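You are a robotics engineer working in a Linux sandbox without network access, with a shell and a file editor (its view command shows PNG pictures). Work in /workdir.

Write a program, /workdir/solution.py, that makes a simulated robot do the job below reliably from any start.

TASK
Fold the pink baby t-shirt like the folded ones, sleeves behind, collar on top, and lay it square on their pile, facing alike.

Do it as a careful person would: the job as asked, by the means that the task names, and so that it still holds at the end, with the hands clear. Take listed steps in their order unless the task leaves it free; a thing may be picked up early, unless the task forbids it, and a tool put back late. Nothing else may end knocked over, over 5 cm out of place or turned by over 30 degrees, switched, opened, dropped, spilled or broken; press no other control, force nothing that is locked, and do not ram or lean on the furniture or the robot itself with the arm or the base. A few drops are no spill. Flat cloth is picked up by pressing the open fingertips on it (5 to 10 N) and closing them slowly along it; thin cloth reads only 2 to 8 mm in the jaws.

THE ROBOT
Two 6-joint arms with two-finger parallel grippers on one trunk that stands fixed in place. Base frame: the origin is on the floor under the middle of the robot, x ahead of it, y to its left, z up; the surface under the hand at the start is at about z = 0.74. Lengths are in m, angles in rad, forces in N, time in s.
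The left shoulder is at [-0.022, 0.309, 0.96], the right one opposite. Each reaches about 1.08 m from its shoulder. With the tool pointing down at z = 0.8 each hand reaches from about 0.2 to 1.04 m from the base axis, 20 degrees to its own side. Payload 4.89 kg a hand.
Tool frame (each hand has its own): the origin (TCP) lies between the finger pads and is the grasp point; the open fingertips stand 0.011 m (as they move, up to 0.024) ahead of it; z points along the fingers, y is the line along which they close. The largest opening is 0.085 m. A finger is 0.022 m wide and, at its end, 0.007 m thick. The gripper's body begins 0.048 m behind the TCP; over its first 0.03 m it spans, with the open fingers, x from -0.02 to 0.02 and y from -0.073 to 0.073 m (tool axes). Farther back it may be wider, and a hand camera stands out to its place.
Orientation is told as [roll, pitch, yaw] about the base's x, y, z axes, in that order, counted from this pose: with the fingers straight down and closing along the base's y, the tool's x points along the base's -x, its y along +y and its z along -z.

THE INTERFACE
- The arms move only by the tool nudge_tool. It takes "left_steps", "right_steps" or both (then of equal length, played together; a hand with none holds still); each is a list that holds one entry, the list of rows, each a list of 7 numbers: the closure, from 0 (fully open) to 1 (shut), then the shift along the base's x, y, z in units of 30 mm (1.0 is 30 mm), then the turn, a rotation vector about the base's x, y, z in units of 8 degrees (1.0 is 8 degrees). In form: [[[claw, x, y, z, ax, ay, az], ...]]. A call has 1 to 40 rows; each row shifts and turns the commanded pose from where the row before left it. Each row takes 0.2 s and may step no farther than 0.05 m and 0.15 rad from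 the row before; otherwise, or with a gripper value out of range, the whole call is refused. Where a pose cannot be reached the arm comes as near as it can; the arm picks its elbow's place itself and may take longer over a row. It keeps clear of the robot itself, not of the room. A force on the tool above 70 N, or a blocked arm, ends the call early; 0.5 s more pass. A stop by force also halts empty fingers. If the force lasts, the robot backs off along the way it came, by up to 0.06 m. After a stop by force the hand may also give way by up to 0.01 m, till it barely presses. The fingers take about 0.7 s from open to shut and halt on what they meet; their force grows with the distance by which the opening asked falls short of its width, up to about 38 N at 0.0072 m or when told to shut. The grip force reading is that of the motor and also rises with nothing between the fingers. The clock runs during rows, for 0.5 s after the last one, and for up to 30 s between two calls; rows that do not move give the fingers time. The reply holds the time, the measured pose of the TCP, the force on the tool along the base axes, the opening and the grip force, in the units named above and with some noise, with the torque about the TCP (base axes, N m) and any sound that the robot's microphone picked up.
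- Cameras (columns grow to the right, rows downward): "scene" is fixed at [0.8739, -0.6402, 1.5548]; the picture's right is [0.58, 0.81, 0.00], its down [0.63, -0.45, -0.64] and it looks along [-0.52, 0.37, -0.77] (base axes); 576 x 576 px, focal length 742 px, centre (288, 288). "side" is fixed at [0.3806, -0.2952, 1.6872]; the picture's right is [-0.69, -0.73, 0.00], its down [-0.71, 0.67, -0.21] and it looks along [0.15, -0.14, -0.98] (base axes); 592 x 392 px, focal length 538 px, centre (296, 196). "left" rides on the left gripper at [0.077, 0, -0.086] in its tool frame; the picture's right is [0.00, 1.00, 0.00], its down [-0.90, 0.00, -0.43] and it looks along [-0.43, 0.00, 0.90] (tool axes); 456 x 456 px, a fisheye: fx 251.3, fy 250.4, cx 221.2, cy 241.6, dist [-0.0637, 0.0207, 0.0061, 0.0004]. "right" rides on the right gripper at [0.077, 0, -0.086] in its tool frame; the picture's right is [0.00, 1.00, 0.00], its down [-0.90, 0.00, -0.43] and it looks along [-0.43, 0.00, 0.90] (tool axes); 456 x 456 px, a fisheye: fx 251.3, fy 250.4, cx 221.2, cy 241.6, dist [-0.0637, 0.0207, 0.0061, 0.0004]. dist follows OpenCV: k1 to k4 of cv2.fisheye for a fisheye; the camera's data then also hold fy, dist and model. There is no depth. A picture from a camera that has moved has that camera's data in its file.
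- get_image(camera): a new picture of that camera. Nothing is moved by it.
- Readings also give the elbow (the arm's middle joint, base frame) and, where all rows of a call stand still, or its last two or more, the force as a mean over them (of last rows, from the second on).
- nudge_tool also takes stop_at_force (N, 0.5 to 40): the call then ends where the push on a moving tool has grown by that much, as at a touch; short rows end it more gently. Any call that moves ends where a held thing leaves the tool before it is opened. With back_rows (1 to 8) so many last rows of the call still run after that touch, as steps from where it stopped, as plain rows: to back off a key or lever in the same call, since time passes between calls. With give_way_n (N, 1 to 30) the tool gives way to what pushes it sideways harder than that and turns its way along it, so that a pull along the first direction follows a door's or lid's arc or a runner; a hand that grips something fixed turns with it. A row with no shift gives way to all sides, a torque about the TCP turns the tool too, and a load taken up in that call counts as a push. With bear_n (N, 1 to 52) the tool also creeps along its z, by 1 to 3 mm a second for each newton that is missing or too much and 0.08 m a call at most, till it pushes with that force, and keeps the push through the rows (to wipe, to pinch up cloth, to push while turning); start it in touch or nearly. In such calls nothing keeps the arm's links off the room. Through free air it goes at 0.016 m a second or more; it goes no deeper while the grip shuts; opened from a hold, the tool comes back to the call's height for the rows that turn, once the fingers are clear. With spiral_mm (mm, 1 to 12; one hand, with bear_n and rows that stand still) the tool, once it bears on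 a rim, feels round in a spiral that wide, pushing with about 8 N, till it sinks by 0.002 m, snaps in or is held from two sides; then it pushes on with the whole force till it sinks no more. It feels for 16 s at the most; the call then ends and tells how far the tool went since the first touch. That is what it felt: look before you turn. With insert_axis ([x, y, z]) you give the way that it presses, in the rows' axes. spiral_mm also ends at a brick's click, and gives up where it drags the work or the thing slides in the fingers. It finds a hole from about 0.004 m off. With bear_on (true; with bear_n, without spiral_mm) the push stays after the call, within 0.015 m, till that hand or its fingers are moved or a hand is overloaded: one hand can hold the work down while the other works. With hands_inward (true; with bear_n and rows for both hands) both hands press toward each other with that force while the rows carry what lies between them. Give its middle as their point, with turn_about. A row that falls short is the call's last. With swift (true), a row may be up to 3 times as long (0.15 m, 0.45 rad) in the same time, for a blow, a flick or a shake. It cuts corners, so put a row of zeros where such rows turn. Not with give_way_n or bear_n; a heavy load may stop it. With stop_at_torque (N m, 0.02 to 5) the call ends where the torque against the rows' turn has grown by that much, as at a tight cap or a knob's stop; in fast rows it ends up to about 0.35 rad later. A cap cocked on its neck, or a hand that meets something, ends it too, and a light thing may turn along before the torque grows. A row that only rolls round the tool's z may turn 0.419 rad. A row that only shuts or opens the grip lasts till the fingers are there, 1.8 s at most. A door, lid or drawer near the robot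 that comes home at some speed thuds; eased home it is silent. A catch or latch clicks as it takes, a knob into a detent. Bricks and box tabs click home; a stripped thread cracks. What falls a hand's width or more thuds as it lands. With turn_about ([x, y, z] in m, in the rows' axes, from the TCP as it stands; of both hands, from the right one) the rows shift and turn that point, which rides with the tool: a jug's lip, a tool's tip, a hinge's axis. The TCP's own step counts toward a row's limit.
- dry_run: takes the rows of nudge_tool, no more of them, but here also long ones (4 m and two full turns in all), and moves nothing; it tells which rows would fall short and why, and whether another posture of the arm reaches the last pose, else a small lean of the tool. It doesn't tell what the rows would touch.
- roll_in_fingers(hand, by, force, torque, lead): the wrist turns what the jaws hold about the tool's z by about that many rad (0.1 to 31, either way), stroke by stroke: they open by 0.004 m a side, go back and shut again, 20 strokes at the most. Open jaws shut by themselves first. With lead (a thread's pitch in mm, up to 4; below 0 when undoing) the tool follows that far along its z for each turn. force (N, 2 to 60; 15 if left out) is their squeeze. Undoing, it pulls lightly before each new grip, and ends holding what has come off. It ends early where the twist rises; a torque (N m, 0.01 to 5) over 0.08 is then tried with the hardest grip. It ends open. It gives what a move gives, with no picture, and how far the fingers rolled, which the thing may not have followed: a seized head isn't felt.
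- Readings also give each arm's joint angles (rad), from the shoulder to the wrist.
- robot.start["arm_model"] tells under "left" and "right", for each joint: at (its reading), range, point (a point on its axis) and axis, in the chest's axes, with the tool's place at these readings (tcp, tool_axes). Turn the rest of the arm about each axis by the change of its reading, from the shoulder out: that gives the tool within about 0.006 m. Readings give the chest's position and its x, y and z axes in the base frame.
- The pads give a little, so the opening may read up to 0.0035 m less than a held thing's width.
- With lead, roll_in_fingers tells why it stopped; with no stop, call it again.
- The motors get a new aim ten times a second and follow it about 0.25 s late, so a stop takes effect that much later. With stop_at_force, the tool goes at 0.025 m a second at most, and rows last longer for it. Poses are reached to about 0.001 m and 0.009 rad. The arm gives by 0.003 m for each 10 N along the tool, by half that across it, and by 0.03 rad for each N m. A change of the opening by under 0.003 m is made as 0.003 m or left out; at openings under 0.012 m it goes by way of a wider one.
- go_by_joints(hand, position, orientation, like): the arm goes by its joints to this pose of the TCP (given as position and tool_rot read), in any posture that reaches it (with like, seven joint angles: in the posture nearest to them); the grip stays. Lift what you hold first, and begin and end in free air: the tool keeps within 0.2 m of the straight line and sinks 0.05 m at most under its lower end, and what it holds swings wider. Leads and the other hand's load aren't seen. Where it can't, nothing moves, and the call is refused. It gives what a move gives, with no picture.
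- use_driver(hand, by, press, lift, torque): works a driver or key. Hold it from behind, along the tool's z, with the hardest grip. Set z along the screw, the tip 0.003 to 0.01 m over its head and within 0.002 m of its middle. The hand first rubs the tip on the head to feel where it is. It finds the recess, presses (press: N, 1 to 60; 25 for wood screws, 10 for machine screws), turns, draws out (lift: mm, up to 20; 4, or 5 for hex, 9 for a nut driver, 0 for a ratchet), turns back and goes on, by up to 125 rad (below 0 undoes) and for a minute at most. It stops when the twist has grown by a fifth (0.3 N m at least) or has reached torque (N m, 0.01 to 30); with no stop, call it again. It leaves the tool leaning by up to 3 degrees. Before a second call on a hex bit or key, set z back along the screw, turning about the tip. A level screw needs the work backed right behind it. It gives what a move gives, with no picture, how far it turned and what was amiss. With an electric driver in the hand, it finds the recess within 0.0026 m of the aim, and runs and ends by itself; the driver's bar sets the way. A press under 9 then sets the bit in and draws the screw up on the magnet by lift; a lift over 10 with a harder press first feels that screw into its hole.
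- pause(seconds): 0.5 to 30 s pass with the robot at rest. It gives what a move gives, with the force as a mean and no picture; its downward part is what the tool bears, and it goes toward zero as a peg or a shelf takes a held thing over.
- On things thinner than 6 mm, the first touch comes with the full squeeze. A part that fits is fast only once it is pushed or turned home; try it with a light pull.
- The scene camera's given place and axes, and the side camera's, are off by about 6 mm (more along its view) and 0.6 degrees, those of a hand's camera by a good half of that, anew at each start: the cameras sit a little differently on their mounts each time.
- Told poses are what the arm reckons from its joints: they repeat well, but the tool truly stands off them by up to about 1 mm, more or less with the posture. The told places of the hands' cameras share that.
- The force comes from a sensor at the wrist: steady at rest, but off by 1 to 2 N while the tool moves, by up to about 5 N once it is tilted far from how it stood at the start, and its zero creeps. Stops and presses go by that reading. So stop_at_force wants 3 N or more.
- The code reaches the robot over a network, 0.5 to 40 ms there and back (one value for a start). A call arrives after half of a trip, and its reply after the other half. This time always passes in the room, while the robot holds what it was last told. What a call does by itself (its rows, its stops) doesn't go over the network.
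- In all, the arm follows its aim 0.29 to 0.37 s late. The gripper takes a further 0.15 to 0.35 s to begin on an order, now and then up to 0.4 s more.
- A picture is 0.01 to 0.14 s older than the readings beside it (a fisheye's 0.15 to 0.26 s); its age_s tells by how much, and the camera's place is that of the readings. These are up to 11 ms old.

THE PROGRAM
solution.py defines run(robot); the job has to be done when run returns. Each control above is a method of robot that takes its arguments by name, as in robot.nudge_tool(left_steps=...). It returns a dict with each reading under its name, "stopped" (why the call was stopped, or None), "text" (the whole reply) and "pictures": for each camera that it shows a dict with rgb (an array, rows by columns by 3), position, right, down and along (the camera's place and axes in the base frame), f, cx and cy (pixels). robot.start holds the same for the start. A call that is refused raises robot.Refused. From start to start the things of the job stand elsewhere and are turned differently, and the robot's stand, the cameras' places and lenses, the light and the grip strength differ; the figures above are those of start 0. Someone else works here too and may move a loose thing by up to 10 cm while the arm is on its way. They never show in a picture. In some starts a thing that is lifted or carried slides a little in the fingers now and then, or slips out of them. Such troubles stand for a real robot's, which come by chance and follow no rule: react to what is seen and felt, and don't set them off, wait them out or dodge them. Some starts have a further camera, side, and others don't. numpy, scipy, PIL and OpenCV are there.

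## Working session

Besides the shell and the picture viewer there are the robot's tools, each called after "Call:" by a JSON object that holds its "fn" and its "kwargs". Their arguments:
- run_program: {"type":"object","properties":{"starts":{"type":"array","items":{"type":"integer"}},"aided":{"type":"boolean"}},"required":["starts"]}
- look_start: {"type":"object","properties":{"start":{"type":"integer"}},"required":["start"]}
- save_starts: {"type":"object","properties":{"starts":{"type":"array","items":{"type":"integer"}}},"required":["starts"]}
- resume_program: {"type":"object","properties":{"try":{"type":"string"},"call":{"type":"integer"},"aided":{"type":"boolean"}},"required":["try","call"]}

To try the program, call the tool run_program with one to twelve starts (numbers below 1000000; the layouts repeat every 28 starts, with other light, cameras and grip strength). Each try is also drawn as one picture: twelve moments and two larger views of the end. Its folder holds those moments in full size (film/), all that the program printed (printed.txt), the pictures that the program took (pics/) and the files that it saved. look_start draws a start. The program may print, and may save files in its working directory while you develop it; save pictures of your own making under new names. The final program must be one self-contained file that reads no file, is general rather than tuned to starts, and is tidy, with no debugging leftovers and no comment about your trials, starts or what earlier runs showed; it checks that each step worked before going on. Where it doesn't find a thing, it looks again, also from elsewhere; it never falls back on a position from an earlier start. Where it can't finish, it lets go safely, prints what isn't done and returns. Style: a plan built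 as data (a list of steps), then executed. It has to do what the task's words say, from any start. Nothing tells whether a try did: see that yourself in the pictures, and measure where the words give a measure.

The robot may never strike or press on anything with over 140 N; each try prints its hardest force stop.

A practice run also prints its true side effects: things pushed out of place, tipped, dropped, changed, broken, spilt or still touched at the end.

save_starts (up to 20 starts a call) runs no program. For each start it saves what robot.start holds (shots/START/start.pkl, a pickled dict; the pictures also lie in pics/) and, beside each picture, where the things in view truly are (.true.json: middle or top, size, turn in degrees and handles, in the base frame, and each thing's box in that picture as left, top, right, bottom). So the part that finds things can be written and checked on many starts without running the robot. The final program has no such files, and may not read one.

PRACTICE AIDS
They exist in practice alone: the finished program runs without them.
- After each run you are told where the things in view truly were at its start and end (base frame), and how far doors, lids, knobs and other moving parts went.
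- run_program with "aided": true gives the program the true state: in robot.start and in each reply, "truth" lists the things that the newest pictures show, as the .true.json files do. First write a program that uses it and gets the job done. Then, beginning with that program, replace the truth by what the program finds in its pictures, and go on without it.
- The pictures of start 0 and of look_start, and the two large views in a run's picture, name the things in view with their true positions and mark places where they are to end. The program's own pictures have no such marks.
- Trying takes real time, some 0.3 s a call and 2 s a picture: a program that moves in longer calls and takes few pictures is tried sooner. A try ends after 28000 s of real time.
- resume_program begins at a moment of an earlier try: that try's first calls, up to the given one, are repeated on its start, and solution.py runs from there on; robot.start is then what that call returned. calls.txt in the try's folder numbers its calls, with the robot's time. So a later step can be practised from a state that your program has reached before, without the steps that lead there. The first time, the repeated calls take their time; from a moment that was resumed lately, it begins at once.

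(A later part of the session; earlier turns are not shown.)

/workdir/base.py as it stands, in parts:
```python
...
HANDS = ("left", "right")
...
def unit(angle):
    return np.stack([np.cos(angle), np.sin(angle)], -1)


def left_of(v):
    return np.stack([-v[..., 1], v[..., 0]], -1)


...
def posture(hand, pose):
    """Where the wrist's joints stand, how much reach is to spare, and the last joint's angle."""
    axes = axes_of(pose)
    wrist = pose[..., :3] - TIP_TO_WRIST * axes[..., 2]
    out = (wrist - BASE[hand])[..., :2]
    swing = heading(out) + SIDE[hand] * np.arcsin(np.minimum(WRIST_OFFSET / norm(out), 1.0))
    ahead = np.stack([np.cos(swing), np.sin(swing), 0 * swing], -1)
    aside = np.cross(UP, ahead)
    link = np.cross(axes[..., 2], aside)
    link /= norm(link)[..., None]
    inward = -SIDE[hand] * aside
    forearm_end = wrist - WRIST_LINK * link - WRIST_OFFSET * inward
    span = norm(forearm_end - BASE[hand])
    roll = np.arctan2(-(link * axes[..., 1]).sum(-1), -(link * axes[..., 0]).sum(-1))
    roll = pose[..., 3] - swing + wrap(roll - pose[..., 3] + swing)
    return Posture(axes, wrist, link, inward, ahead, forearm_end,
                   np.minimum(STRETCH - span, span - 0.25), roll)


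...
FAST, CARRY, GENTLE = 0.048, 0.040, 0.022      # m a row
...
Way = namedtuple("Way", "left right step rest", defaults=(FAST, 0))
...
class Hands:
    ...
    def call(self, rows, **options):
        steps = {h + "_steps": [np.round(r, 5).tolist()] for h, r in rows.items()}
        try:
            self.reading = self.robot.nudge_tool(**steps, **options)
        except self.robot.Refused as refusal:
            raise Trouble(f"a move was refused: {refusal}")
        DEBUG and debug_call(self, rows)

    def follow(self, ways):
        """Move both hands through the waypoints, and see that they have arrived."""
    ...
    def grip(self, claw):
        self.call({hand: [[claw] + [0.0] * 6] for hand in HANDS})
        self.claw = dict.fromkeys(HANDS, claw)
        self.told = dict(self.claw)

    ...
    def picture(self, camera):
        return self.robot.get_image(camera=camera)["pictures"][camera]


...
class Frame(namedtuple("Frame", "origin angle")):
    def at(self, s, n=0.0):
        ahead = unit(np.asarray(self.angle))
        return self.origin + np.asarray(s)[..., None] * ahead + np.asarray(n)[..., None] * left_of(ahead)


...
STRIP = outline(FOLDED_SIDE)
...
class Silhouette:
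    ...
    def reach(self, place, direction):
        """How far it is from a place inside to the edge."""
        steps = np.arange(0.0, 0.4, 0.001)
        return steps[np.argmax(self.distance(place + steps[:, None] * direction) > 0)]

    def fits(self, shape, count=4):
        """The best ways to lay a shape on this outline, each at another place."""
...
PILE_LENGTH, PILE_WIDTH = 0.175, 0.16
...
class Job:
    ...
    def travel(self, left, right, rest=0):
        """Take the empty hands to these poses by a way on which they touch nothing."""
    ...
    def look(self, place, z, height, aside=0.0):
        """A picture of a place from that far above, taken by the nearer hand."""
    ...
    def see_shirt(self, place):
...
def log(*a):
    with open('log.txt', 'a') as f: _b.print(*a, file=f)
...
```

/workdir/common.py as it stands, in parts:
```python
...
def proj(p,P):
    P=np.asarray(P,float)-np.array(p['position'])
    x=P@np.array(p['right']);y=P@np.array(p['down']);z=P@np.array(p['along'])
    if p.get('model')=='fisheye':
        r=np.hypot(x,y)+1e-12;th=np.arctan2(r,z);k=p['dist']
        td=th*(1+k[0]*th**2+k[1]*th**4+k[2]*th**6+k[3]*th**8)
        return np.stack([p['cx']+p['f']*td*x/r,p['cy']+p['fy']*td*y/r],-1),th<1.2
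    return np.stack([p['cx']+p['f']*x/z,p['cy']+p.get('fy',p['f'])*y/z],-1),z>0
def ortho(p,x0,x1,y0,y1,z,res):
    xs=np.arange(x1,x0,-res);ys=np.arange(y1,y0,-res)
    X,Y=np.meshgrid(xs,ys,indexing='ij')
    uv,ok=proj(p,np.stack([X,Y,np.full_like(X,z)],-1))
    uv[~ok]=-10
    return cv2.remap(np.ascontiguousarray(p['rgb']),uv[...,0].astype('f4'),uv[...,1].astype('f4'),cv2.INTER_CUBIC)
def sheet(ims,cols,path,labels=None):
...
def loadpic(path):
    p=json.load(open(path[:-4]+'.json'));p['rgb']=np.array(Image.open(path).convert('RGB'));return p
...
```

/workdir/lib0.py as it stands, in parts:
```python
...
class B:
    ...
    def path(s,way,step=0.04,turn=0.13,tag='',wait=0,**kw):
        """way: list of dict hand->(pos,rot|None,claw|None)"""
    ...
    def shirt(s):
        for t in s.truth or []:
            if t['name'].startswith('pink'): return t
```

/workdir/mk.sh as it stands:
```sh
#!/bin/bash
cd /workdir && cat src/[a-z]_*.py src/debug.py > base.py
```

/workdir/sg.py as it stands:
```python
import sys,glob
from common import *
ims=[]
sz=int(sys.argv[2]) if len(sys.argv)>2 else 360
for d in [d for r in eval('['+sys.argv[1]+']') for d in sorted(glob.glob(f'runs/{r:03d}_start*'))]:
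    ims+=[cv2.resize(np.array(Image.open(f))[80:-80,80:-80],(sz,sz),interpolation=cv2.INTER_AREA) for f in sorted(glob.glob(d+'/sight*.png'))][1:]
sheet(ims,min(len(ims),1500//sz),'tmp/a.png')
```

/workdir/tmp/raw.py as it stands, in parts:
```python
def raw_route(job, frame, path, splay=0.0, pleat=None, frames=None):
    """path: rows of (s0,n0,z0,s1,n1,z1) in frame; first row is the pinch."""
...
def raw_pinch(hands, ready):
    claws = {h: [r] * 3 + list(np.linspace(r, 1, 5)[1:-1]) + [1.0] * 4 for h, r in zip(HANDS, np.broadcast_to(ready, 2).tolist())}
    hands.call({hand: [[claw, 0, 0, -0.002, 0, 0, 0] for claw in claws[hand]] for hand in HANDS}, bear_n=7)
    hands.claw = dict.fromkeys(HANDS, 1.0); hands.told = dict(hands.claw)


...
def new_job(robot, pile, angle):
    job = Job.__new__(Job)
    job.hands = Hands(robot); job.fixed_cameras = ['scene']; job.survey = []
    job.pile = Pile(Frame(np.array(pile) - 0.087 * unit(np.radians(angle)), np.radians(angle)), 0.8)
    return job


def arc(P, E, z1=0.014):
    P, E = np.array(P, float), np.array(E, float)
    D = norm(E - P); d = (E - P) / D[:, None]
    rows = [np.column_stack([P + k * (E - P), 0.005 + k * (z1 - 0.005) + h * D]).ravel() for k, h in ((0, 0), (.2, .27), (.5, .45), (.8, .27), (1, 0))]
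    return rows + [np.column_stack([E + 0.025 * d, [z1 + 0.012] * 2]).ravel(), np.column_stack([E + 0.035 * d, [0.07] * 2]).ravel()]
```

View /workdir/tmp/a.png

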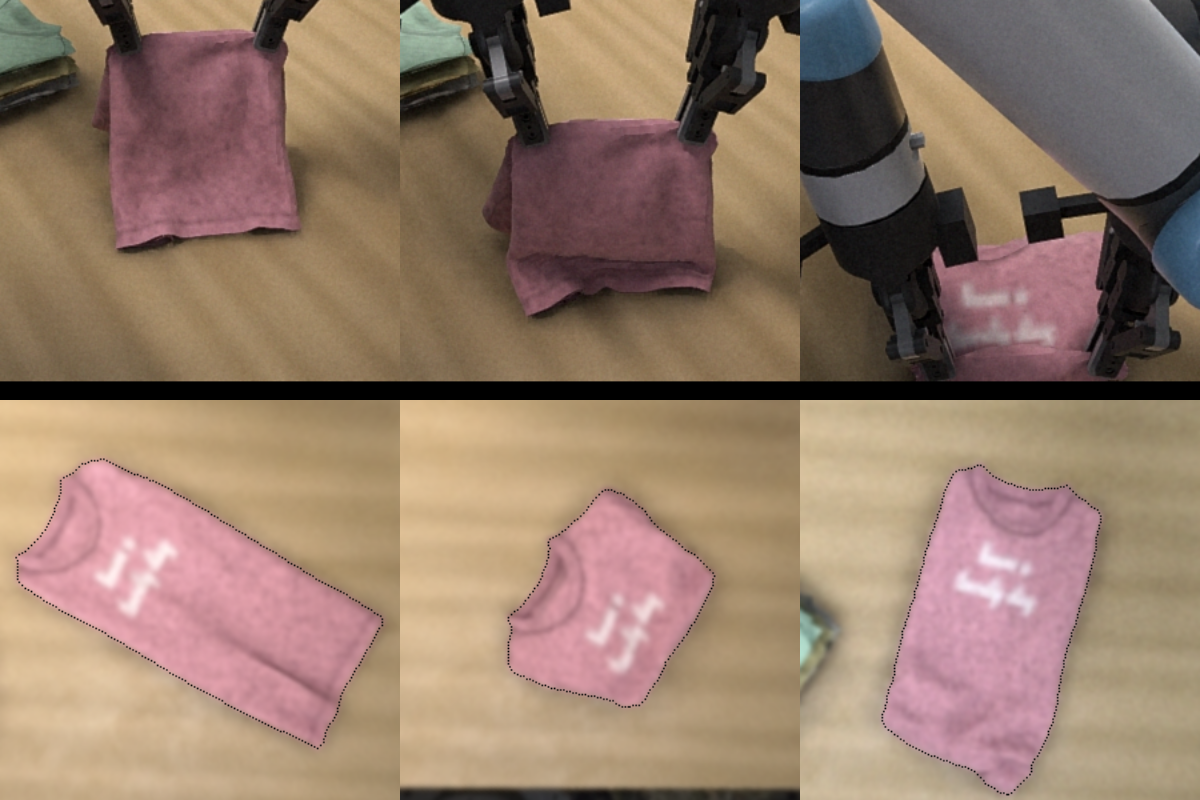

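```bash
cd /workdir && ls tmp/*.py; for r in 023 025 026; do d=$(ls -d runs/${r}_start*); echo "=== $d"; awk '/^def run\(robot\)/{c++} c==2' $d/solution.py; done
```

```text
tmp/env.py
tmp/exp1.py
tmp/exp2.py
tmp/exp3.py
tmp/exp4.py
tmp/exp5.py
tmp/exp6.py
tmp/exp7.py
tmp/exp8.py
tmp/fake.py
tmp/fake2.py
tmp/p1.py
tmp/p2.py
tmp/p3.py
tmp/q1.py
tmp/raw.py
tmp/rawd.py
tmp/sv.py
tmp/v1.py
tmp/v2.py
tmp/v3.py
tmp/v4.py
tmp/v5.py
tmp/v6.py
tmp/v7.py
tmp/v8.py
=== runs/023_start6
def run(robot):
    job = new_job(robot, (0.528, 0.073), 10)
    sight, _ = job.see_shirt(np.array([0.606, -0.246]))
    F = sight.shirt.fits(FLAT)[0].frame
    for side in (1, -1):
        P = np.array([(0.018, 0.126), (0.232, 0.172)])
        p = set_in(sight.shirt, F.at(0.018, side * 0.115), side * left_of(unit(F.angle)), 0.006)
        P[0, 1] = abs((p - F.origin) @ left_of(unit(F.angle)))
        E = P * [1, -1] + [0, 2 * 0.074 + 0.02]
        poses = raw_route(job, F, arc(P * [1, side], E * [1, side]), pleat=(np.pi, 0 if side > 0 else -1.5))
        raw_do(job, poses, (0.58, 0.7), tail=2, release=0.65)
        sight, _ = job.see_shirt(F.at(0.17))
    c = np.mean([k * sight.shirt.reach(F.at(0.04), k * left_of(unit(F.angle))) for k in (1, -1)])
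    log('centre', c)
    F = Frame(F.at(0, np.clip(c, -.015, .015)), F.angle)
    P = np.array([(0.014, 0.052), (0.014, -0.052)]); E = P * [0, 1] + [0.305, 0]
    rows = arc(P, E, 0.016)[:-2]
    raw_do(job, raw_route(job, F, rows + [rows[-1]], splay=0.26)[:-1], 0.62, tail=0, release=0.52)
    s = 0.305
    path = [(s, 0.012), (s - 0.02, 0.06), (s - 0.10, 0.2), (s - 0.05, 0.2), (s - 0.05, 0.15), (s - 0.17, 0.04), (s - 0.205, 0.018), (s - 0.225, 0.03), (s - 0.235, 0.08)]
    poses = raw_route(job, F, [(u, 0.052, z, u, -0.052, z) for u, z in path], splay=0.26)
    poses[:, :, 3:] = job.hands.poses()[:, 3:]
    raw_do(job, poses, 0.52, tail=2, shots=(6,), approach=False)
    job.see_shirt(F.at(s - 0.13))
=== runs/025_start6
def run(robot):
    job = new_job(robot, (0.528, 0.073), 10)
    sight, _ = job.see_shirt(np.array([0.575, -0.237]))
    F = sight.shirt.fits(STRIP)[0].frame
    P = np.array([(0.014, 0.052), (0.014, -0.052)]); E = P * [0, 1] + [END, 0]
    rows = arc(P, E, 0.016)
    if V == 1:
        raw_do(job, raw_route(job, F, rows[:-2] + [rows[-3]], splay=0.26)[:-1], 0.62, tail=0, release=READY2)
        s, n = END, 0.052
    else:
        raw_do(job, raw_route(job, F, rows, splay=0.26), 0.62, tail=2)
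        sight, _ = job.see_shirt(F.at(0.24))
        n = 0.052
        s = 0.25 + np.mean([sight.shirt.reach(F.at(0.25, k * n), unit(F.angle)) for k in (1, -1)]) + INSET
        log('s', s)
    path = [(s, 0.008 if V == 1 else 0.012), (s - 0.02, 0.06), (s - 0.10, 0.21), (s - 0.05, 0.21), (s - 0.05, 0.15), (s - 0.17, 0.04), (s - 0.205, 0.018), (s - 0.225, 0.03), (s - 0.235, 0.08)]
    poses = raw_route(job, F, [(u, n, z, u, -n, z) for u, z in path], splay=0.26)
    if V == 1: poses[:, :, 3:] = job.hands.poses()[:, 3:]
    raw_do(job, poses, READY2, tail=2, shots=(2, 5), approach=V != 1)
    job.see_shirt(F.at(s - 0.13))
V, END, READY2, INSET = 1, 0.29, 0.45, 0
=== runs/026_start6
def run(robot):
    job = new_job(robot, (0.528, 0.073), 10)
    sight, _ = job.see_shirt(np.array([0.575, -0.237]))
    F = sight.shirt.fits(STRIP)[0].frame
    P = np.array([(0.014, 0.052), (0.014, -0.052)]); E = P * [0, 1] + [END, 0]
    rows = arc(P, E, 0.016)
    if V == 1:
        raw_do(job, raw_route(job, F, rows[:-2] + [rows[-3]], splay=0.26)[:-1], 0.62, tail=0, release=READY2)
        s, n = END, 0.052
    else:
        raw_do(job, raw_route(job, F, rows, splay=0.26), 0.62, tail=2)
        sight, _ = job.see_shirt(F.at(0.24))
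        n = 0.052
        s = 0.25 + np.mean([sight.shirt.reach(F.at(0.25, k * n), unit(F.angle)) for k in (1, -1)]) + INSET
        log('s', s)
    path = [(s, 0.008 if V == 1 else 0.012), (s - 0.02, 0.06), (s - 0.10, 0.21), (s - 0.05, 0.21), (s - 0.05, 0.15), (s - 0.17, 0.04), (s - 0.205, 0.018), (s - 0.225, 0.03), (s - 0.235, 0.08)]
    poses = raw_route(job, F, [(u, n, z, u, -n, z) for u, z in path], splay=0.26)
    if V == 1: poses[:, :, 3:] = job.hands.poses()[:, 3:]
    raw_do(job, poses, READY2, tail=2, shots=(2, 5), approach=V != 1)
    job.see_shirt(F.at(s - 0.13))
V, END, READY2, INSET = 3, 0.305, 0.40, -0.016
```

```bash
cd /workdir && python sg.py 23 300 && cat runs/023_start6/log.txt | grep -v "^   call" | cut -c1-200; grep -o "o=0.00[0-9]*\|o=0.0 " runs/023_start6/log.txt | tr '\n' ' '; cat runs/023_start6/calls.txt | tail -50 | cut -c1-100
```

```text
SIGHT 1 centre [ 0.605 -0.246] area 0.0918 white 0.00176 hem 5.2 (0.518 -0.392 61) flat 6.4 (0.518 -0.392 61)
SIGHT 2 centre [ 0.622 -0.258] area 0.0735 white 0.00053 hem 12.3 (0.726 -0.149 -135) flat 25.8 (0.724 -0.138 -128) oL 22.6 (0.676 -0.105 -122) oR 5.6 (0.507 -0.388 60)
SIGHT 3 centre [ 0.575 -0.237] area 0.0479 white 0.00000 strip 11.7 (0.521 -0.389 70)
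centre 0.0030000000000000027
SIGHT 4 centre [ 0.588 -0.204] area 0.0357 white 0.00000 hem 10.9 (0.656 -0.224 166)
o=0.0013 o=0.0023 o=0.0013 o=0.0023 o=0.0036 o=0.0023 o=0.0036 o=0.0023 o=0.0033 o=0.0023 o=0.0026 o=0.0023 o=0.0026 o=0.0033 o=0.0026 o=0.0026 o=0.0026 o=0.0026 16 31.4 s nudge_tool
17 34.9 s nudge_tool
18 34.9 s get_image
19 40.4 s nudge_tool
20 40.4 s get_image
21 40.4 s get_image
22 41.6 s nudge_tool
23 49.8 s nudge_tool
24 54.6 s nudge_tool
25 54.6 s get_image
26 60.5 s nudge_tool
27 61.9 s nudge_tool
28 62.9 s nudge_tool
29 67.3 s nudge_tool
30 68.5 s nudge_tool
31 68.5 s get_image
32 72.7 s nudge_tool
33 74.7 s nudge_tool
34 82.9 s nudge_tool
35 85.9 s nudge_tool
36 85.9 s get_image
37 88.2 s nudge_tool
38 89.8 s nudge_tool
39 93.8 s nudge_tool
40 93.8 s get_image
41 98.2 s nudge_tool
42 99.6 s nudge_tool
43 103.6 s nudge_tool
44 106.8 s nudge_tool
45 106.9 s get_image
46 109.3 s nudge_tool
47 110.9 s nudge_tool
48 114.7 s nudge_tool
49 114.7 s get_image
50 120.0 s nudge_tool
51 121.4 s nudge_tool
52 125.8 s nudge_tool
53 130.4 s nudge_tool
54 130.4 s get_image
55 133.5 s nudge_tool
56 134.3 s nudge_tool
57 142.9 s nudge_tool
58 146.9 s nudge_tool
59 146.9 s get_image
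60 149.6 s nudge_tool
61 149.6 s get_image
62 151.0 s nudge_tool
63 152.6 s nudge_tool
64 157.0 s nudge_tool
65 157.0 s get_image
```

```bash
cd /workdir && python - <<'E'
import sys;sys.path.insert(0,'/workdir')
from common import *
import glob
ims=[]
for f in ['runs/023_start6/sight01.png','runs/023_start6/sight02.png','runs/023_start6/sight03.png','runs/025_start6/sight02.png']:
    ims.append(cv2.resize(np.array(Image.open(f))[70:-70,70:-70],(370,370)))
sheet(ims,4,'tmp/a.png')
E
cat common.py | head -60
```

```text
import pickle,json,numpy as np,cv2
from PIL import Image
def load(s): return pickle.load(open(f'/workdir/shots/{s}/start.pkl','rb'))
def truth(s):
    d=load(s);th={}
    for c in d['pictures']:
        for t in json.load(open(f'/workdir/shots/{s}/pics/000_{c}.true.json'))['things']:
            th[(t['name'],tuple(t['centre']))]=t
    return list(th.values())
def proj(p,P):
    P=np.asarray(P,float)-np.array(p['position'])
    x=P@np.array(p['right']);y=P@np.array(p['down']);z=P@np.array(p['along'])
    if p.get('model')=='fisheye':
        r=np.hypot(x,y)+1e-12;th=np.arctan2(r,z);k=p['dist']
        td=th*(1+k[0]*th**2+k[1]*th**4+k[2]*th**6+k[3]*th**8)
        return np.stack([p['cx']+p['f']*td*x/r,p['cy']+p['fy']*td*y/r],-1),th<1.2
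    return np.stack([p['cx']+p['f']*x/z,p['cy']+p.get('fy',p['f'])*y/z],-1),z>0
def ortho(p,x0,x1,y0,y1,z,res):
    xs=np.arange(x1,x0,-res);ys=np.arange(y1,y0,-res)
    X,Y=np.meshgrid(xs,ys,indexing='ij')
    uv,ok=proj(p,np.stack([X,Y,np.full_like(X,z)],-1))
    uv[~ok]=-10
    return cv2.remap(np.ascontiguousarray(p['rgb']),uv[...,0].astype('f4'),uv[...,1].astype('f4'),cv2.INTER_CUBIC)
def sheet(ims,cols,path,labels=None):
    h=max(i.shape[0] for i in ims);w=max(i.shape[1] for i in ims)
    rows=(len(ims)+cols-1)//cols
    S=np.zeros((rows*h,cols*w,3),'u1')
    for k,i in enumerate(ims):
        i=np.ascontiguousarray(i).copy()
        if i.ndim==2:i=np.dstack([i]*3)
        if labels: cv2.putText(i,str(labels[k]),(4,16),0,0.5,(255,255,0),1)
        S[k//cols*h:k//cols*h+i.shape[0],k%cols*w:k%cols*w+i.shape[1]]=i
    Image.fromarray(S).save(path)
def loadpic(path):
    p=json.load(open(path[:-4]+'.json'));p['rgb']=np.array(Image.open(path).convert('RGB'));return p
def grid(o,x1,y1,res,step=0.05):
    o=o.copy()
    for x in np.arange(np.floor(x1/step)*step,x1-o.shape[0]*res,-step):
        v=int((x1-x)/res);cv2.line(o,(0,v),(6,v),(255,0,0));cv2.putText(o,f'{x:.2f}',(8,v+4),0,.35,(255,0,0),1)
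    for y in np.arange(np.floor(y1/step)*step,y1-o.shape[1]*res,-step):
        u=int((y1-y)/res);cv2.line(o,(u,o.shape[0]-6),(u,o.shape[0]),(255,0,0));cv2.putText(o,f'{y:.2f}',(u-14,o.shape[0]-9),0,.35,(255,0,0),1)
    return o
def og(p,c,half,z=0.744,res=0.001):
    if isinstance(p,str): p=loadpic(p)
    return grid(ortho(p,c[0]-half,c[0]+half,c[1]-half,c[1]+half,z,res),c[0]+half,c[1]+half,res)
```

View /workdir/tmp/a.png

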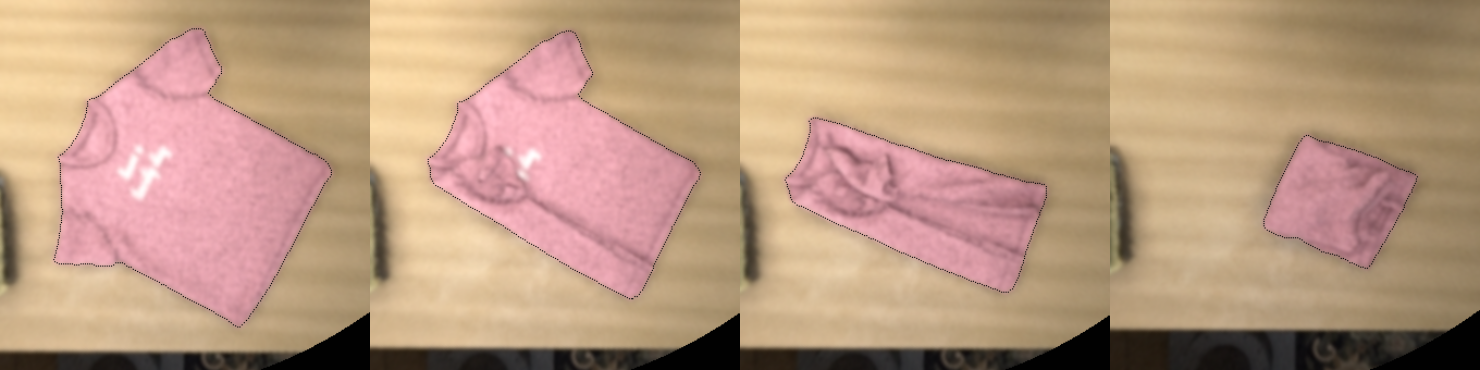

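```bash
cd /workdir && cat > tmp/exp9.py <<'E'


def slide_pinch(hands, ready, shift):
    """shift: per hand xy shift spread over the closing rows"""
    claws = [ready] * 3 + list(np.linspace(ready, 1, 6)[1:]) + [1.0] * 3
    w = [0] * 3 + [0.2] * 5 + [0] * 3
    hands.call({hand: [[c, k * shift[0] / 0.03, k * shift[1] / 0.03, -0.002, 0, 0, 0] for c, k in zip(claws, w)] for hand in HANDS}, bear_n=7)
    hands.claw = dict.fromkeys(HANDS, 1.0); hands.told = dict(hands.claw)


def run(robot):
    job = new_job(robot, (0.528, 0.073), 10)
    hands = job.hands
    sight, _ = job.see_shirt(np.array([0.575, -0.237]))
    F = sight.shirt.fits(STRIP)[0].frame
    c = np.mean([k * sight.shirt.reach(F.at(0.30), k * left_of(unit(F.angle))) for k in (1, -1)])
    n = np.array([c + 0.052, c - 0.052])
    e = np.array([0.29 + sight.shirt.reach(F.at(0.29, k), unit(F.angle)) for k in n])
    h = np.array([0.05 - sight.shirt.reach(F.at(0.05, k), -unit(F.angle)) for k in (0.052, -0.052)])
    log('edges', c, e, h)
    P = np.column_stack([e - 0.012, n]); E = np.column_stack([h + END, [0.052, -0.052]])
    rows = arc(P, E, 0.016)[:-2]
    path = [(0.02, 0.06), (0.10, 0.21)]
    rows += [np.column_stack([E + [u, 0], [z, z]]).ravel() for u, z in path]
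    G = Frame(job.pile.frame.at(0.178), job.pile.frame.angle + np.pi)
    lay = [(0.15, 0.26), (0.15, 0.21), (0.035, 0.105), (0.0, 0.08), (-0.005, 0.14)]
    rows += [np.column_stack([[0.03 + u] * 2, [0.052, -0.052], [z, z]]).ravel() for u, z in lay]
    poses = raw_route(job, F, rows, splay=0.26, frames=[F] * 7 + [G] * 5)
    hands.claw = dict.fromkeys(HANDS, 0.6)
    job.travel(*poses[0])
    hands.follow([Way(*poses[1], GENTLE)])
    raw_pinch(hands, 0.6)
    hands.follow([Way(*p, GENTLE) for p in poses[2:4]]); hands.picture('scene')
    hands.follow([Way(*p, GENTLE) for p in poses[4:6]])
    hands.grip(READY2)
    for name in ('scene', 'left', 'right'): hands.picture(name)
    slide_pinch(hands, READY2, SLIDE * unit(F.angle))
    hands.follow([Way(*p, GENTLE) for p in poses[6:8]]); hands.picture('scene')
    hands.follow([Way(*p, CARRY) for p in poses[8:9]] + [Way(*poses[8], CARRY, 2)]); hands.picture('scene')
    hands.follow([Way(*p, GENTLE) for p in poses[9:-1]])
    hands.grip(0.65)
    hands.follow([Way(*poses[-1], GENTLE)])
    job.look(job.pile.frame.at(PILE_LENGTH / 2), job.pile.top, 0.36)
END, READY2, SLIDE = 0.038, 0.35, 0.008
E
sed -i 's/span - 0.25/span - 0.22/' src/b_arm.py && ./mk.sh && cat base.py tmp/raw.py tmp/exp9.py > solution.py && cat tmp/fake2.py && ls runs/023_start6/pics | grep right.png && cd tmp && rm -f log.txt; python fake2.py $(ls ../runs/025_start6/pics/*right.png | head -1) 114.7; cut -c1-200 log.txt
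```

```text
"""python fake2.py PICTURE: runs solution.py kinematically, every picture is that one"""
from env import *
import os;os.chdir('/workdir/tmp')
class Fake:
    class Refused(Exception): pass
    def __init__(s):
        s.start=load(0);s.r=dict(s.start)
        for h in HANDS: s.r[h+'_position']=PARK[h][:3].tolist()
        s.start=s.r;s.r["time_s"]=float(sys.argv[2]) if len(sys.argv)>2 else 0
    def nudge_tool(s,**kw):
        r=dict(s.r)
        for h in HANDS:
            if h+'_steps' not in kw: continue
            rows=np.array(kw[h+'_steps'][0]);assert len(rows)<=40 and norm(rows[:,1:4]).max()*.03<=.05 and norm(rows[:,4:]).max()*ROW_TURN<=.15
            R=Rotation.from_euler('xyz',r[h+'_tool_rot'])
            for w in rows: R=Rotation.from_rotvec(w[4:]*ROW_TURN)*R
            r[h+'_tool_rot']=R.as_euler('xyz').tolist();r[h+'_position']=(r[h+'_position']+rows[:,1:4].sum(0)*.03).tolist();r[h+'_opening']=max(.003,.085*(1-rows[-1,0]))
        r['stopped']=None;r['text']='';s.r=r;return r
    def get_image(s,camera): return dict(pictures={camera:loadpic('/workdir/'+sys.argv[1])})
if os.path.exists('log.txt'): os.remove('log.txt')
g={'__name__':'x'};exec(open('../solution.py').read(),g);g['run'](Fake());print('ok')
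043_right.png
055_right.png
067_right.png
086_right.png
   call 8 rows t=114.7 wall=0 | l [0.42, 0.42, 1.05, 0.0, 0.0, 0.0] F=[0.0, 0.0, 0.0] o=0.085 | r [0.619, -0.221, 1.08, 0.341, 0.0, -0.0] F=[0.0, 0.0, 0.0] o=0.085 Traceback (most recent call last):
  File "/workdir/tmp/fake2.py", line 21, in <module>
    g={'__name__':'x'};exec(open('../solution.py').read(),g);g['run'](Fake());print('ok')
                                                             ~~~~~~~~^^^^^^^^
  File "<string>", line 1004, in run
  File "<string>", line 801, in see_shirt
  File "<string>", line 784, in look
  File "<string>", line 231, in picture
  File "/workdir/tmp/fake2.py", line 19, in get_image
    def get_image(s,camera): return dict(pictures={camera:loadpic('/workdir/'+sys.argv[1])})
                                                          ~~~~~~~^^^^^^^^^^^^^^^^^^^^^^^^^
  File "/workdir/common.py", line 35, in loadpic
    p=json.load(open(path[:-4]+'.json'));p['rgb']=np.array(Image.open(path).convert('RGB'));return p
                ~~~~^^^^^^^^^^^^^^^^^^^
FileNotFoundError: [Errno 2] No such file or directory: '/workdir/../runs/025_start6/pics/070_right.json'
```

```bash
cd /workdir/tmp && python fake2.py runs/025_start6/pics/070_right.png 114.7; cut -c1-200 log.txt
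```

```text
   call 8 rows t=114.7 wall=0 | l [0.42, 0.42, 1.05, 0.0, 0.0, 0.0] F=[0.0, 0.0, 0.0] o=0.085 | r [0.619, -0.221, 1.08, 0.341, 0.0, -0.0] F=[0.0, 0.0, 0.0] o=0.085 
SIGHT 1 centre [ 0.575 -0.237] area 0.0478 white 0.00000 strip 11.0 (0.520 -0.389 70)
edges -0.0015000000000000013 [0.335 0.343] [-0.002 -0.001]Traceback (most recent call last):
  File "/workdir/tmp/fake2.py", line 21, in <module>
    g={'__name__':'x'};exec(open('../solution.py').read(),g);g['run'](Fake());print('ok')
                                                             ~~~~~~~~^^^^^^^^
  File "<string>", line 1018, in run
  File "<string>", line 955, in raw_route
ValueError: min() iterable argument is empty
```

```bash
cd /workdir && python - <<'E'
s=open('tmp/exp9.py').read()
s=s.replace("G = Frame(job.pile.frame.at(0.178), job.pile.frame.angle + np.pi)","G = Frame(F.at(0.0), F.angle)")
s=s.replace("lay = [(0.15, 0.26), (0.15, 0.21), (0.035, 0.105), (0.0, 0.08), (-0.005, 0.14)]","lay = [(0.15, 0.21), (0.15, 0.15), (0.035, 0.045), (0.0, 0.018), (-0.005, 0.08)]")
s=s.replace("job.look(job.pile.frame.at(PILE_LENGTH / 2), job.pile.top, 0.36)","job.see_shirt(F.at(0.09))")
open('tmp/exp9.py','w').write(s)
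E
cat base.py tmp/raw.py tmp/exp9.py > solution.py && cd tmp && python fake2.py runs/025_start6/pics/070_right.png 114.7; cut -c1-200 log.txt
```

```text
ok
   call 8 rows t=114.7 wall=0 | l [0.42, 0.42, 1.05, 0.0, 0.0, 0.0] F=[0.0, 0.0, 0.0] o=0.085 | r [0.619, -0.221, 1.08, 0.341, 0.0, -0.0] F=[0.0, 0.0, 0.0] o=0.085 
SIGHT 1 centre [ 0.575 -0.237] area 0.0478 white 0.00000 strip 11.0 (0.520 -0.389 70)
edges -0.0015000000000000013 [0.335 0.343] [-0.002 -0.001]
   call 12 rows t=114.7 wall=0 | l [0.583, -0.068, 0.81, -0.272, 0.25, -0.07] F=[0.0, 0.0, 0.0] o=0.034 | r [0.684, -0.096, 0.81, -0.272, -0.25, 0.07] F=[0.0, 0.0, 0.0] o=0.034 
   call 3 rows t=114.7 wall=0 | l [0.583, -0.068, 0.745, -0.272, 0.25, -0.07] F=[0.0, 0.0, 0.0] o=0.034 | r [0.684, -0.096, 0.745, -0.272, -0.25, 0.07] F=[0.0, 0.0, 0.0] o=0.034 
   call 10 rows t=114.7 wall=0 | l [0.583, -0.068, 0.744, -0.272, 0.25, -0.07] F=[0.0, 0.0, 0.0] o=0.003 | r [0.684, -0.096, 0.744, -0.272, -0.25, 0.07] F=[0.0, 0.0, 0.0] o=0.003 
   call 10 rows t=114.7 wall=0 | l [0.534, -0.203, 0.88, -0.306, 0.248, -0.078] F=[0.0, 0.0, 0.0] o=0.003 | r [0.633, -0.234, 0.883, -0.306, -0.248, 0.078] F=[0.0, 0.0, 0.0] o=0.003 
   call 10 rows t=114.7 wall=0 | l [0.484, -0.337, 0.756, -0.339, 0.245, -0.087] F=[0.0, 0.0, 0.0] o=0.003 | r [0.582, -0.372, 0.756, -0.339, -0.245, 0.087] F=[0.0, 0.0, 0.0] o=0.003 
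   call 1 rows t=114.7 wall=0 | l [0.484, -0.337, 0.756, -0.339, 0.245, -0.087] F=[0.0, 0.0, 0.0] o=0.05525000000000001 | r [0.582, -0.372, 0.756, -0.339, -0.245, 0.087] F=[0.0, 0.0, 0.0] o=0.05525000
   call 11 rows t=114.7 wall=0 | l [0.486, -0.33, 0.755, -0.339, 0.245, -0.087] F=[0.0, 0.0, 0.0] o=0.003 | r [0.585, -0.364, 0.755, -0.339, -0.245, 0.087] F=[0.0, 0.0, 0.0] o=0.003 
   call 11 rows t=114.7 wall=0 | l [0.518, -0.243, 0.95, -0.339, 0.245, -0.087] F=[0.0, 0.0, 0.0] o=0.003 | r [0.616, -0.278, 0.95, -0.339, -0.245, 0.087] F=[0.0, 0.0, 0.0] o=0.003 
   call 5 rows t=114.7 wall=0 | l [0.533, -0.202, 0.95, -0.349, 0.244, -0.089] F=[0.0, 0.0, 0.0] o=0.003 | r [0.631, -0.238, 0.95, -0.349, -0.244, 0.089] F=[0.0, 0.0, 0.0] o=0.003 
   call 14 rows t=114.7 wall=0 | l [0.482, -0.343, 0.758, -0.349, 0.244, -0.089] F=[0.0, 0.0, 0.0] o=0.003 | r [0.579, -0.379, 0.758, -0.349, -0.244, 0.089] F=[0.0, 0.0, 0.0] o=0.003 
   call 1 rows t=114.7 wall=0 | l [0.482, -0.343, 0.758, -0.349, 0.244, -0.089] F=[0.0, 0.0, 0.0] o=0.02975 | r [0.579, -0.379, 0.758, -0.349, -0.244, 0.089] F=[0.0, 0.0, 0.0] o=0.02975 
   call 3 rows t=114.7 wall=0 | l [0.48, -0.348, 0.82, -0.349, 0.244, -0.089] F=[0.0, 0.0, 0.0] o=0.02975 | r [0.578, -0.383, 0.82, -0.349, -0.244, 0.089] F=[0.0, 0.0, 0.0] o=0.02975 
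   call 19 rows t=114.7 wall=0 | l [0.42, 0.42, 1.05, 0.0, -0.0, -0.0] F=[0.0, 0.0, 0.0] o=0.085 | r [0.597, -0.294, 1.08, 0.231, 0.0, -0.0] F=[0.0, 0.0, 0.0] o=0.085 
SIGHT 2 centre [ 0.575 -0.237] area 0.0478 white 0.00000 strip 11.4 (0.520 -0.389 70)
```

Call:
{"fn": "resume_program", "kwargs": {"try": "023_start6", "call": 48}}

```text
start 6: the program ran to its end; ended at 155 s after 22 calls; force stops 0; side effects: none; picture: runs/029_start6/film.png
truly, at the start (base frame, m): pink baby t-shirt middle [0.664, -0.265, 0.76], its own corners (two of the hem, then the upper outer ends) [[0.606, -0.314, 0.741], [0.663, -0.343, 0.744], [0.724, -0.359, 0.741], [0.584, -0.198, 0.743]], the middle of its top edge [0.695, -0.273, 0.741], 28% lying open; folded baby t-shirt middle [0.528, 0.073, 0.79], turned -81.0 degrees; folded baby t-shirt middle [0.533, 0.071, 0.77], turned -80.0 degrees; folded baby t-shirt middle [0.537, 0.078, 0.75], turned -83.0 degrees
truly, at the end (base frame, m): pink baby t-shirt middle [0.541, -0.306, 0.754], its own corners (two of the hem, then the upper outer ends) [[0.485, -0.374, 0.761], [0.552, -0.4, 0.756], [0.606, -0.298, 0.75], [0.523, -0.299, 0.745]], the middle of its top edge [0.538, -0.368, 0.76], 26% lying open; red tape gun middle [0.589, 0.364, 0.769], turned 10.0 degrees; white shipping carton right bottom flap middle [0.488, 0.57, 0.744], turned to -0.0 degrees (shut 90.0, open 0.0); white shipping carton back bottom flap middle [0.484, 0.6, 0.75], turned to 0.0 degrees (shut 90.0, open 0.0); white shipping carton right wall middle [0.57, 0.57, 0.744], turned to 2.0 degrees (shut 90.0, open 0.0); white shipping carton back wall middle [0.57, 0.6, 0.75], turned to 178.0 degrees (shut 90.0, open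 0.0); white shipping carton back top flap middle [0.655, 0.6, 0.75], turned to 0.0 degrees (shut 90.0, open 0.0)
truly, parts that move: white shipping carton back bottom flap turns from 90 (shut) to 0 (open) degrees: 0 at the start, 0 to 0 on the way, 0 at the end; white shipping carton right bottom flap turns from 90 (shut) to 0 (open) degrees: -0 at the start, -0 to -0 on the way, -0 at the end; white shipping carton right wall turns from 90 (shut) to 0 (open) degrees: 2 at the start, 2 to 2 on the way, 2 at the end; white shipping carton back wall turns from 90 (shut) to 0 (open) degrees: 178 at the start, 178 to 178 on the way, 178 at the end; white shipping carton back top flap turns from 90 (shut) to 0 (open) degrees: 0 at the start, 0 to 0 on the way, 0 at the end
```

```bash
cd /workdir && cat > tmp/sv2.py <<'E'
"""sv2.py RUN cx cy cz [size]: all scene pictures round a place, and the sights after the first"""
import sys;sys.path.insert(0,'/workdir')
from common import *
import glob,re
ims=[];S=int(sys.argv[5]) if len(sys.argv)>5 else 300
for r in eval('['+sys.argv[1]+']'):
  for d in sorted(glob.glob(f'runs/{r:03d}_start*')):
    for f in sorted(glob.glob(d+'/pics/*scene.png')):
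        p=loadpic(f);u=proj(p,[float(x) for x in sys.argv[2:5]])[0].astype(int)
        ims.append(cv2.resize(np.pad(p['rgb'],((150,150),(150,150),(0,0)))[u[1]:u[1]+300,u[0]:u[0]+300],(S,S)))
    for f in sorted(glob.glob(d+'/sight*.png'))[1:]:
        ims.append(cv2.resize(np.array(Image.open(f))[110:-110,110:-110],(S,S)))
    print(r,' '.join(x for x in re.findall(r'o=([0-9.]+)',open(d+'/log.txt').read()) if float(x)<.02))
sheet(ims,min(len(ims),1500//S),'tmp/a.png')
E
python tmp/sv2.py 29 .56 -.29 .81; grep "call" runs/029_start6/log.txt | cut -c1-200 | sed -n 4,12p
```

```text
29 0.0073 0.002 0.0033 0.0017 0.0033 0.0017 0.0073 0.0076 0.0069 0.0033 0.0069 0.0033 0.0069 0.0033
   call 10 rows t=129.0 wall=80 | l [0.585, -0.069, 0.746, -0.268, 0.252, -0.073] F=[-1.5, -0.4, 9.7] o=0.0073 | r [0.683, -0.096, 0.743, -0.273, -0.246, 0.067] F=[-0.2, -1.9, 8.3] o=0.002 
   call 10 rows t=131.6 wall=98 | l [0.532, -0.203, 0.875, -0.302, 0.241, -0.073] F=[0.3, 0.6, -1.0] o=0.0033 | r [0.632, -0.234, 0.879, -0.299, -0.25, 0.077] F=[0.0, 0.1, -0.2] o=0.0017 
   call 10 rows t=134.3 wall=115 | l [0.484, -0.339, 0.758, -0.329, 0.252, -0.082] F=[0.6, 0.9, 1.0] o=0.0033 | r [0.582, -0.372, 0.757, -0.325, -0.248, 0.088] F=[0.0, -0.1, 0.3] o=0.0017 
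   call 1 rows t=136.3 wall=129 | l [0.484, -0.338, 0.756, -0.332, 0.252, -0.082] F=[0.3, 0.2, -0.4] o=0.0551 | r [0.582, -0.371, 0.757, -0.331, -0.248, 0.089] F=[-0.2, -0.4, -0.2] o=0.0561 
   call 11 rows t=140.4 wall=166 | l [0.492, -0.332, 0.746, -0.33, 0.255, -0.087] F=[0.3, 1.2, 9.0] o=0.0073 | r [0.582, -0.362, 0.745, -0.329, -0.246, 0.096] F=[-0.1, 1.2, 7.4] o=0.0076 
   call 11 rows t=143.2 wall=186 | l [0.517, -0.244, 0.944, -0.331, 0.238, -0.08] F=[0.5, 0.0, -1.2] o=0.0069 | r [0.615, -0.279, 0.947, -0.334, -0.248, 0.076] F=[-0.7, -0.3, -0.5] o=0.0033 
   call 5 rows t=144.9 wall=197 | l [0.533, -0.203, 0.95, -0.347, 0.245, -0.088] F=[0.3, 0.3, -1.1] o=0.0069 | r [0.631, -0.238, 0.949, -0.34, -0.242, 0.086] F=[-0.2, -0.9, -0.1] o=0.0033 
   call 14 rows t=148.3 wall=220 | l [0.481, -0.343, 0.758, -0.347, 0.243, -0.086] F=[0.4, 0.8, -0.2] o=0.0069 | r [0.579, -0.379, 0.759, -0.351, -0.241, 0.092] F=[-0.1, 0.1, 0.4] o=0.0033 
   call 1 rows t=149.7 wall=228 | l [0.481, -0.343, 0.758, -0.347, 0.245, -0.087] F=[-0.1, 0.8, -0.4] o=0.0297 | r [0.579, -0.379, 0.759, -0.351, -0.242, 0.091] F=[0.0, -0.9, 0.1] o=0.029 
```

View /workdir/tmp/a.png

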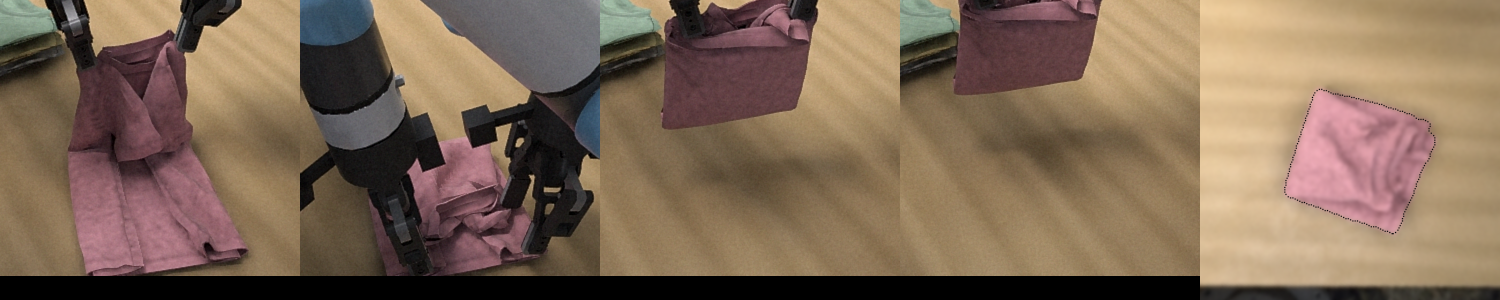

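```bash
cd /workdir && python - <<'E'
import sys;sys.path.insert(0,'/workdir')
from common import *
import glob
d='runs/029_start6'
sc=sorted(glob.glob(d+'/pics/*scene.png'))
ims=[]
for f,P in ((sc[0],[.58,-.22,.84]),(sc[1],[.54,-.33,.76]),(sc[2],[.57,-.26,.9])):
    p=loadpic(f);u=proj(p,P)[0].astype(int)
    ims.append(cv2.resize(np.pad(p['rgb'],((100,100),(100,100),(0,0)))[u[1]:u[1]+200,u[0]:u[0]+200],(480,480),interpolation=cv2.INTER_CUBIC))
ims.append(np.array(Image.open(sorted(glob.glob(d+'/pics/*left.png'))[0]).convert('RGB')))
ims.append(np.array(Image.open(sorted(glob.glob(d+'/pics/*right.png'))[1]).convert('RGB')))
ims.append(cv2.resize(ortho(loadpic(sorted(glob.glob(d+'/pics/*right.png'))[-1]),.43,.67,-.42,-.18,.755,.001),(480,480),interpolation=cv2.INTER_CUBIC))
sheet([np.clip(i*1.3,0,255).astype('u1') if k<5 else i for k,i in enumerate(ims)],3,'tmp/a.png')
E
```

```text
(no output)
```

View /workdir/tmp/a.png

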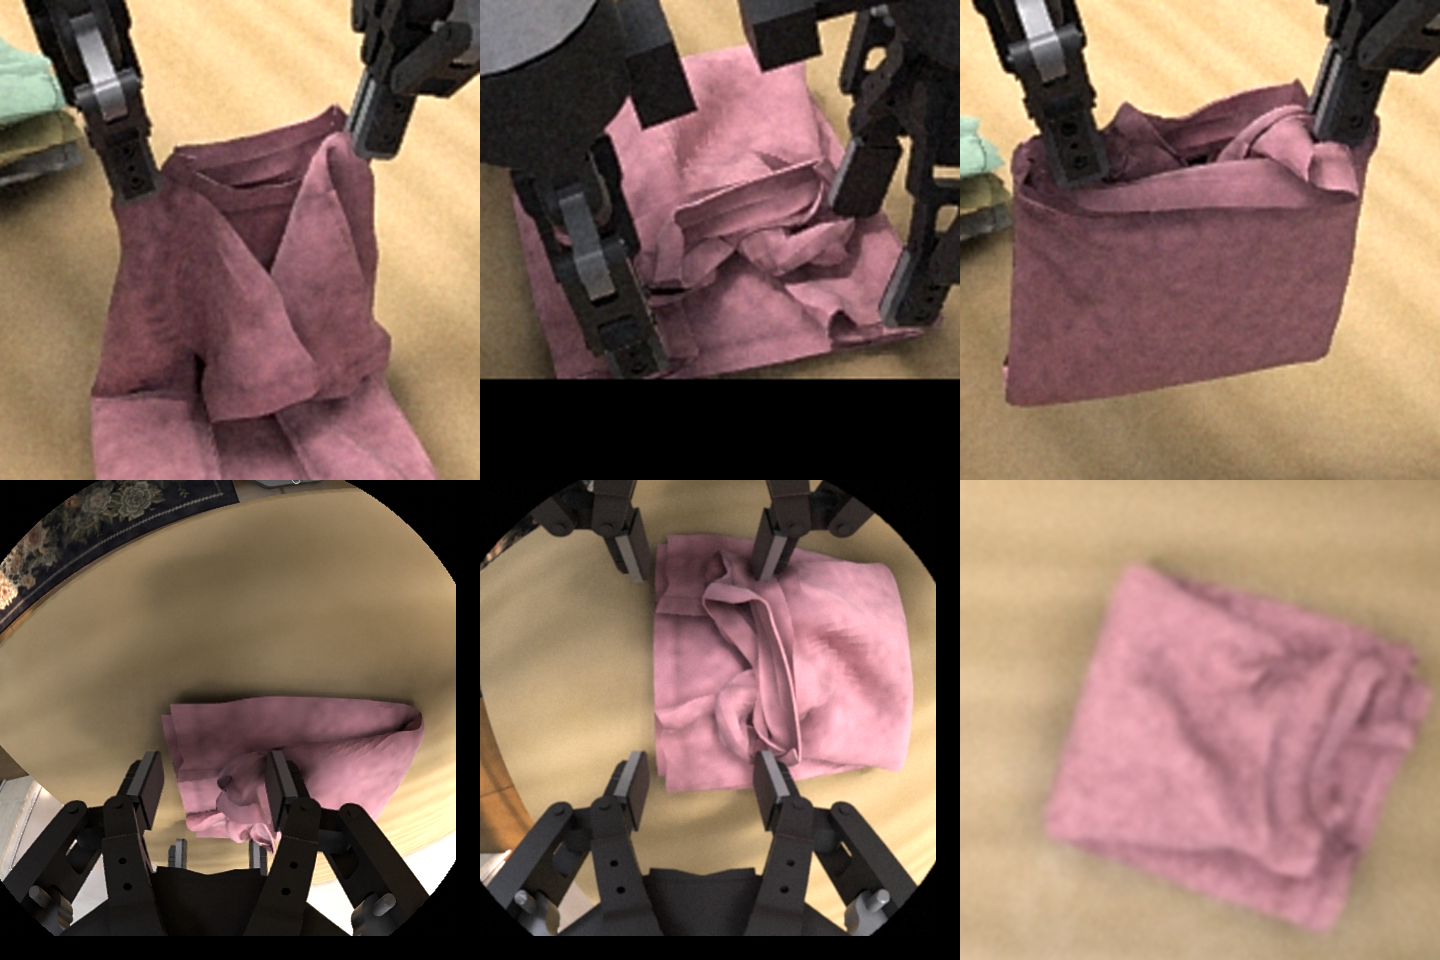

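```bash
cd /workdir && cat sc.py; ls -d runs/02[12]* runs/01[4-9]* runs/020*; for r in 021 022; do d=$(ls -d runs/${r}_start*); echo "=== $d"; awk '/^def run\(robot\)/{c++} c==2' $d/solution.py; done; python sc.py 21,22 4
```

```text
import sys,glob,subprocess
from common import *
runs=sys.argv[1];k=int(sys.argv[2]);H=110
ims=[]
for r in eval('['+runs+']'):
  for d in sorted(glob.glob(f'runs/{r:03d}_start*')):
    s=int(d.split('start')[1]);T=[t for t in truth(s%28) if 'folded' in t['name']];c=T[0]['centre'][:2] if T else [.914,.274]
    subprocess.run(['python','ends.py',str(r)]);ims.append(cv2.resize(np.array(Image.open('tmp/a.png'))[:,:260],(330,330)))
    for f in sorted(glob.glob(d+'/pics/*scene.png'))[-k:]:
        p=loadpic(f);u=np.clip(proj(p,[*c,.88])[0].astype(int),H,576-H)
        ims.append(cv2.resize(p['rgb'][u[1]-H:u[1]+H,u[0]-H:u[0]+H],(330,330),interpolation=cv2.INTER_CUBIC))
sheet(ims,k+1,'tmp/a.png')
runs/014_start6
runs/015_start12
runs/016_start10
runs/017_start12
runs/018_start10
runs/019_start6
runs/020_start6
runs/021_start10
runs/022_start6
=== runs/021_start10
def run(robot):
    KEY = {118.9: (6, (0.5259, 0.071), 9.6), 129.4: (10, (0.724, 0.047), 38), 123.9: (12, (0.6148, -0.0982), -32.4)}
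    start, pile, angle = KEY[round(robot.start['time_s'], 1)]
    job = new_job(robot, pile, angle)
    sight, _ = job.see_shirt({6: np.array([.601, -.233]), 10: np.array([.6, -.33]), 12: np.array([.632, -.352])}[start])
    F = face_up_fit(sight, STRIP, 0.02)
    s, n = 0.298, 0.052
    path = [(s, 0.005), (s - 0.01, 0.06), (s - 0.03, 0.2), (s + 0.02, 0.39), (0.17, 0.39), (0.165, 0.35), (0.02, 0.205), (0.03, 0.17), (0.105, 0.10), (0.135, 0.078), (0.14, 0.14)]
    poses = raw_route(job, F, [(u, n, z, u, -n, z) for u, z in path], splay=0.36 if start == 10 else 0.24, frames=[F] * 4 + [job.pile.frame] * 7)
    log('gap', arm_gap(poses[:, 0], poses[:, 1]), np.degrees(norm(poses[..., 4:])).astype(int).T)
    raw_do(job, poses, 0.58, shots=(6, 8))
    job.look(job.pile.frame.at(PILE_LENGTH / 2), job.pile.top, 0.36)
=== runs/022_start6
def run(robot):
    KEY = {118.9: (6, (0.5259, 0.071), 9.6), 129.4: (10, (0.724, 0.047), 38), 123.9: (12, (0.6148, -0.0982), -32.4)}
    start, pile, angle = KEY[round(robot.start['time_s'], 1)]
    job = new_job(robot, pile, angle)
    sight, _ = job.see_shirt({6: np.array([.601, -.233]), 10: np.array([.6, -.33]), 12: np.array([.632, -.352])}[start])
    F = face_up_fit(sight, STRIP, 0.02)
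    s, n = 0.298, 0.052
    path = [(s, 0.005), (s - 0.01, 0.06), (s - 0.03, 0.2), (s + 0.02, 0.39), (0.17, 0.39), (0.165, 0.35), (0.02, 0.205), (0.03, 0.17), (0.105, 0.10), (0.135, 0.078), (0.14, 0.14)]
    poses = raw_route(job, F, [(u, n, z, u, -n, z) for u, z in path], splay=0.36 if start == 10 else 0.24, frames=[F] * 4 + [job.pile.frame] * 7)
    log('gap', arm_gap(poses[:, 0], poses[:, 1]), np.degrees(norm(poses[..., 4:])).astype(int).T)
    raw_do(job, poses, 0.58, shots=(6, 8))
    job.look(job.pile.frame.at(PILE_LENGTH / 2), job.pile.top, 0.36)
10 s -64 89 n -91 113 n@-.07 None @0 (-87, 113) @.04 (-86, 100)
6 s -85 76 n -119 105 n@-.07 (-90, 85) @0 (-97, 96) @.04 (-88, 105)
```

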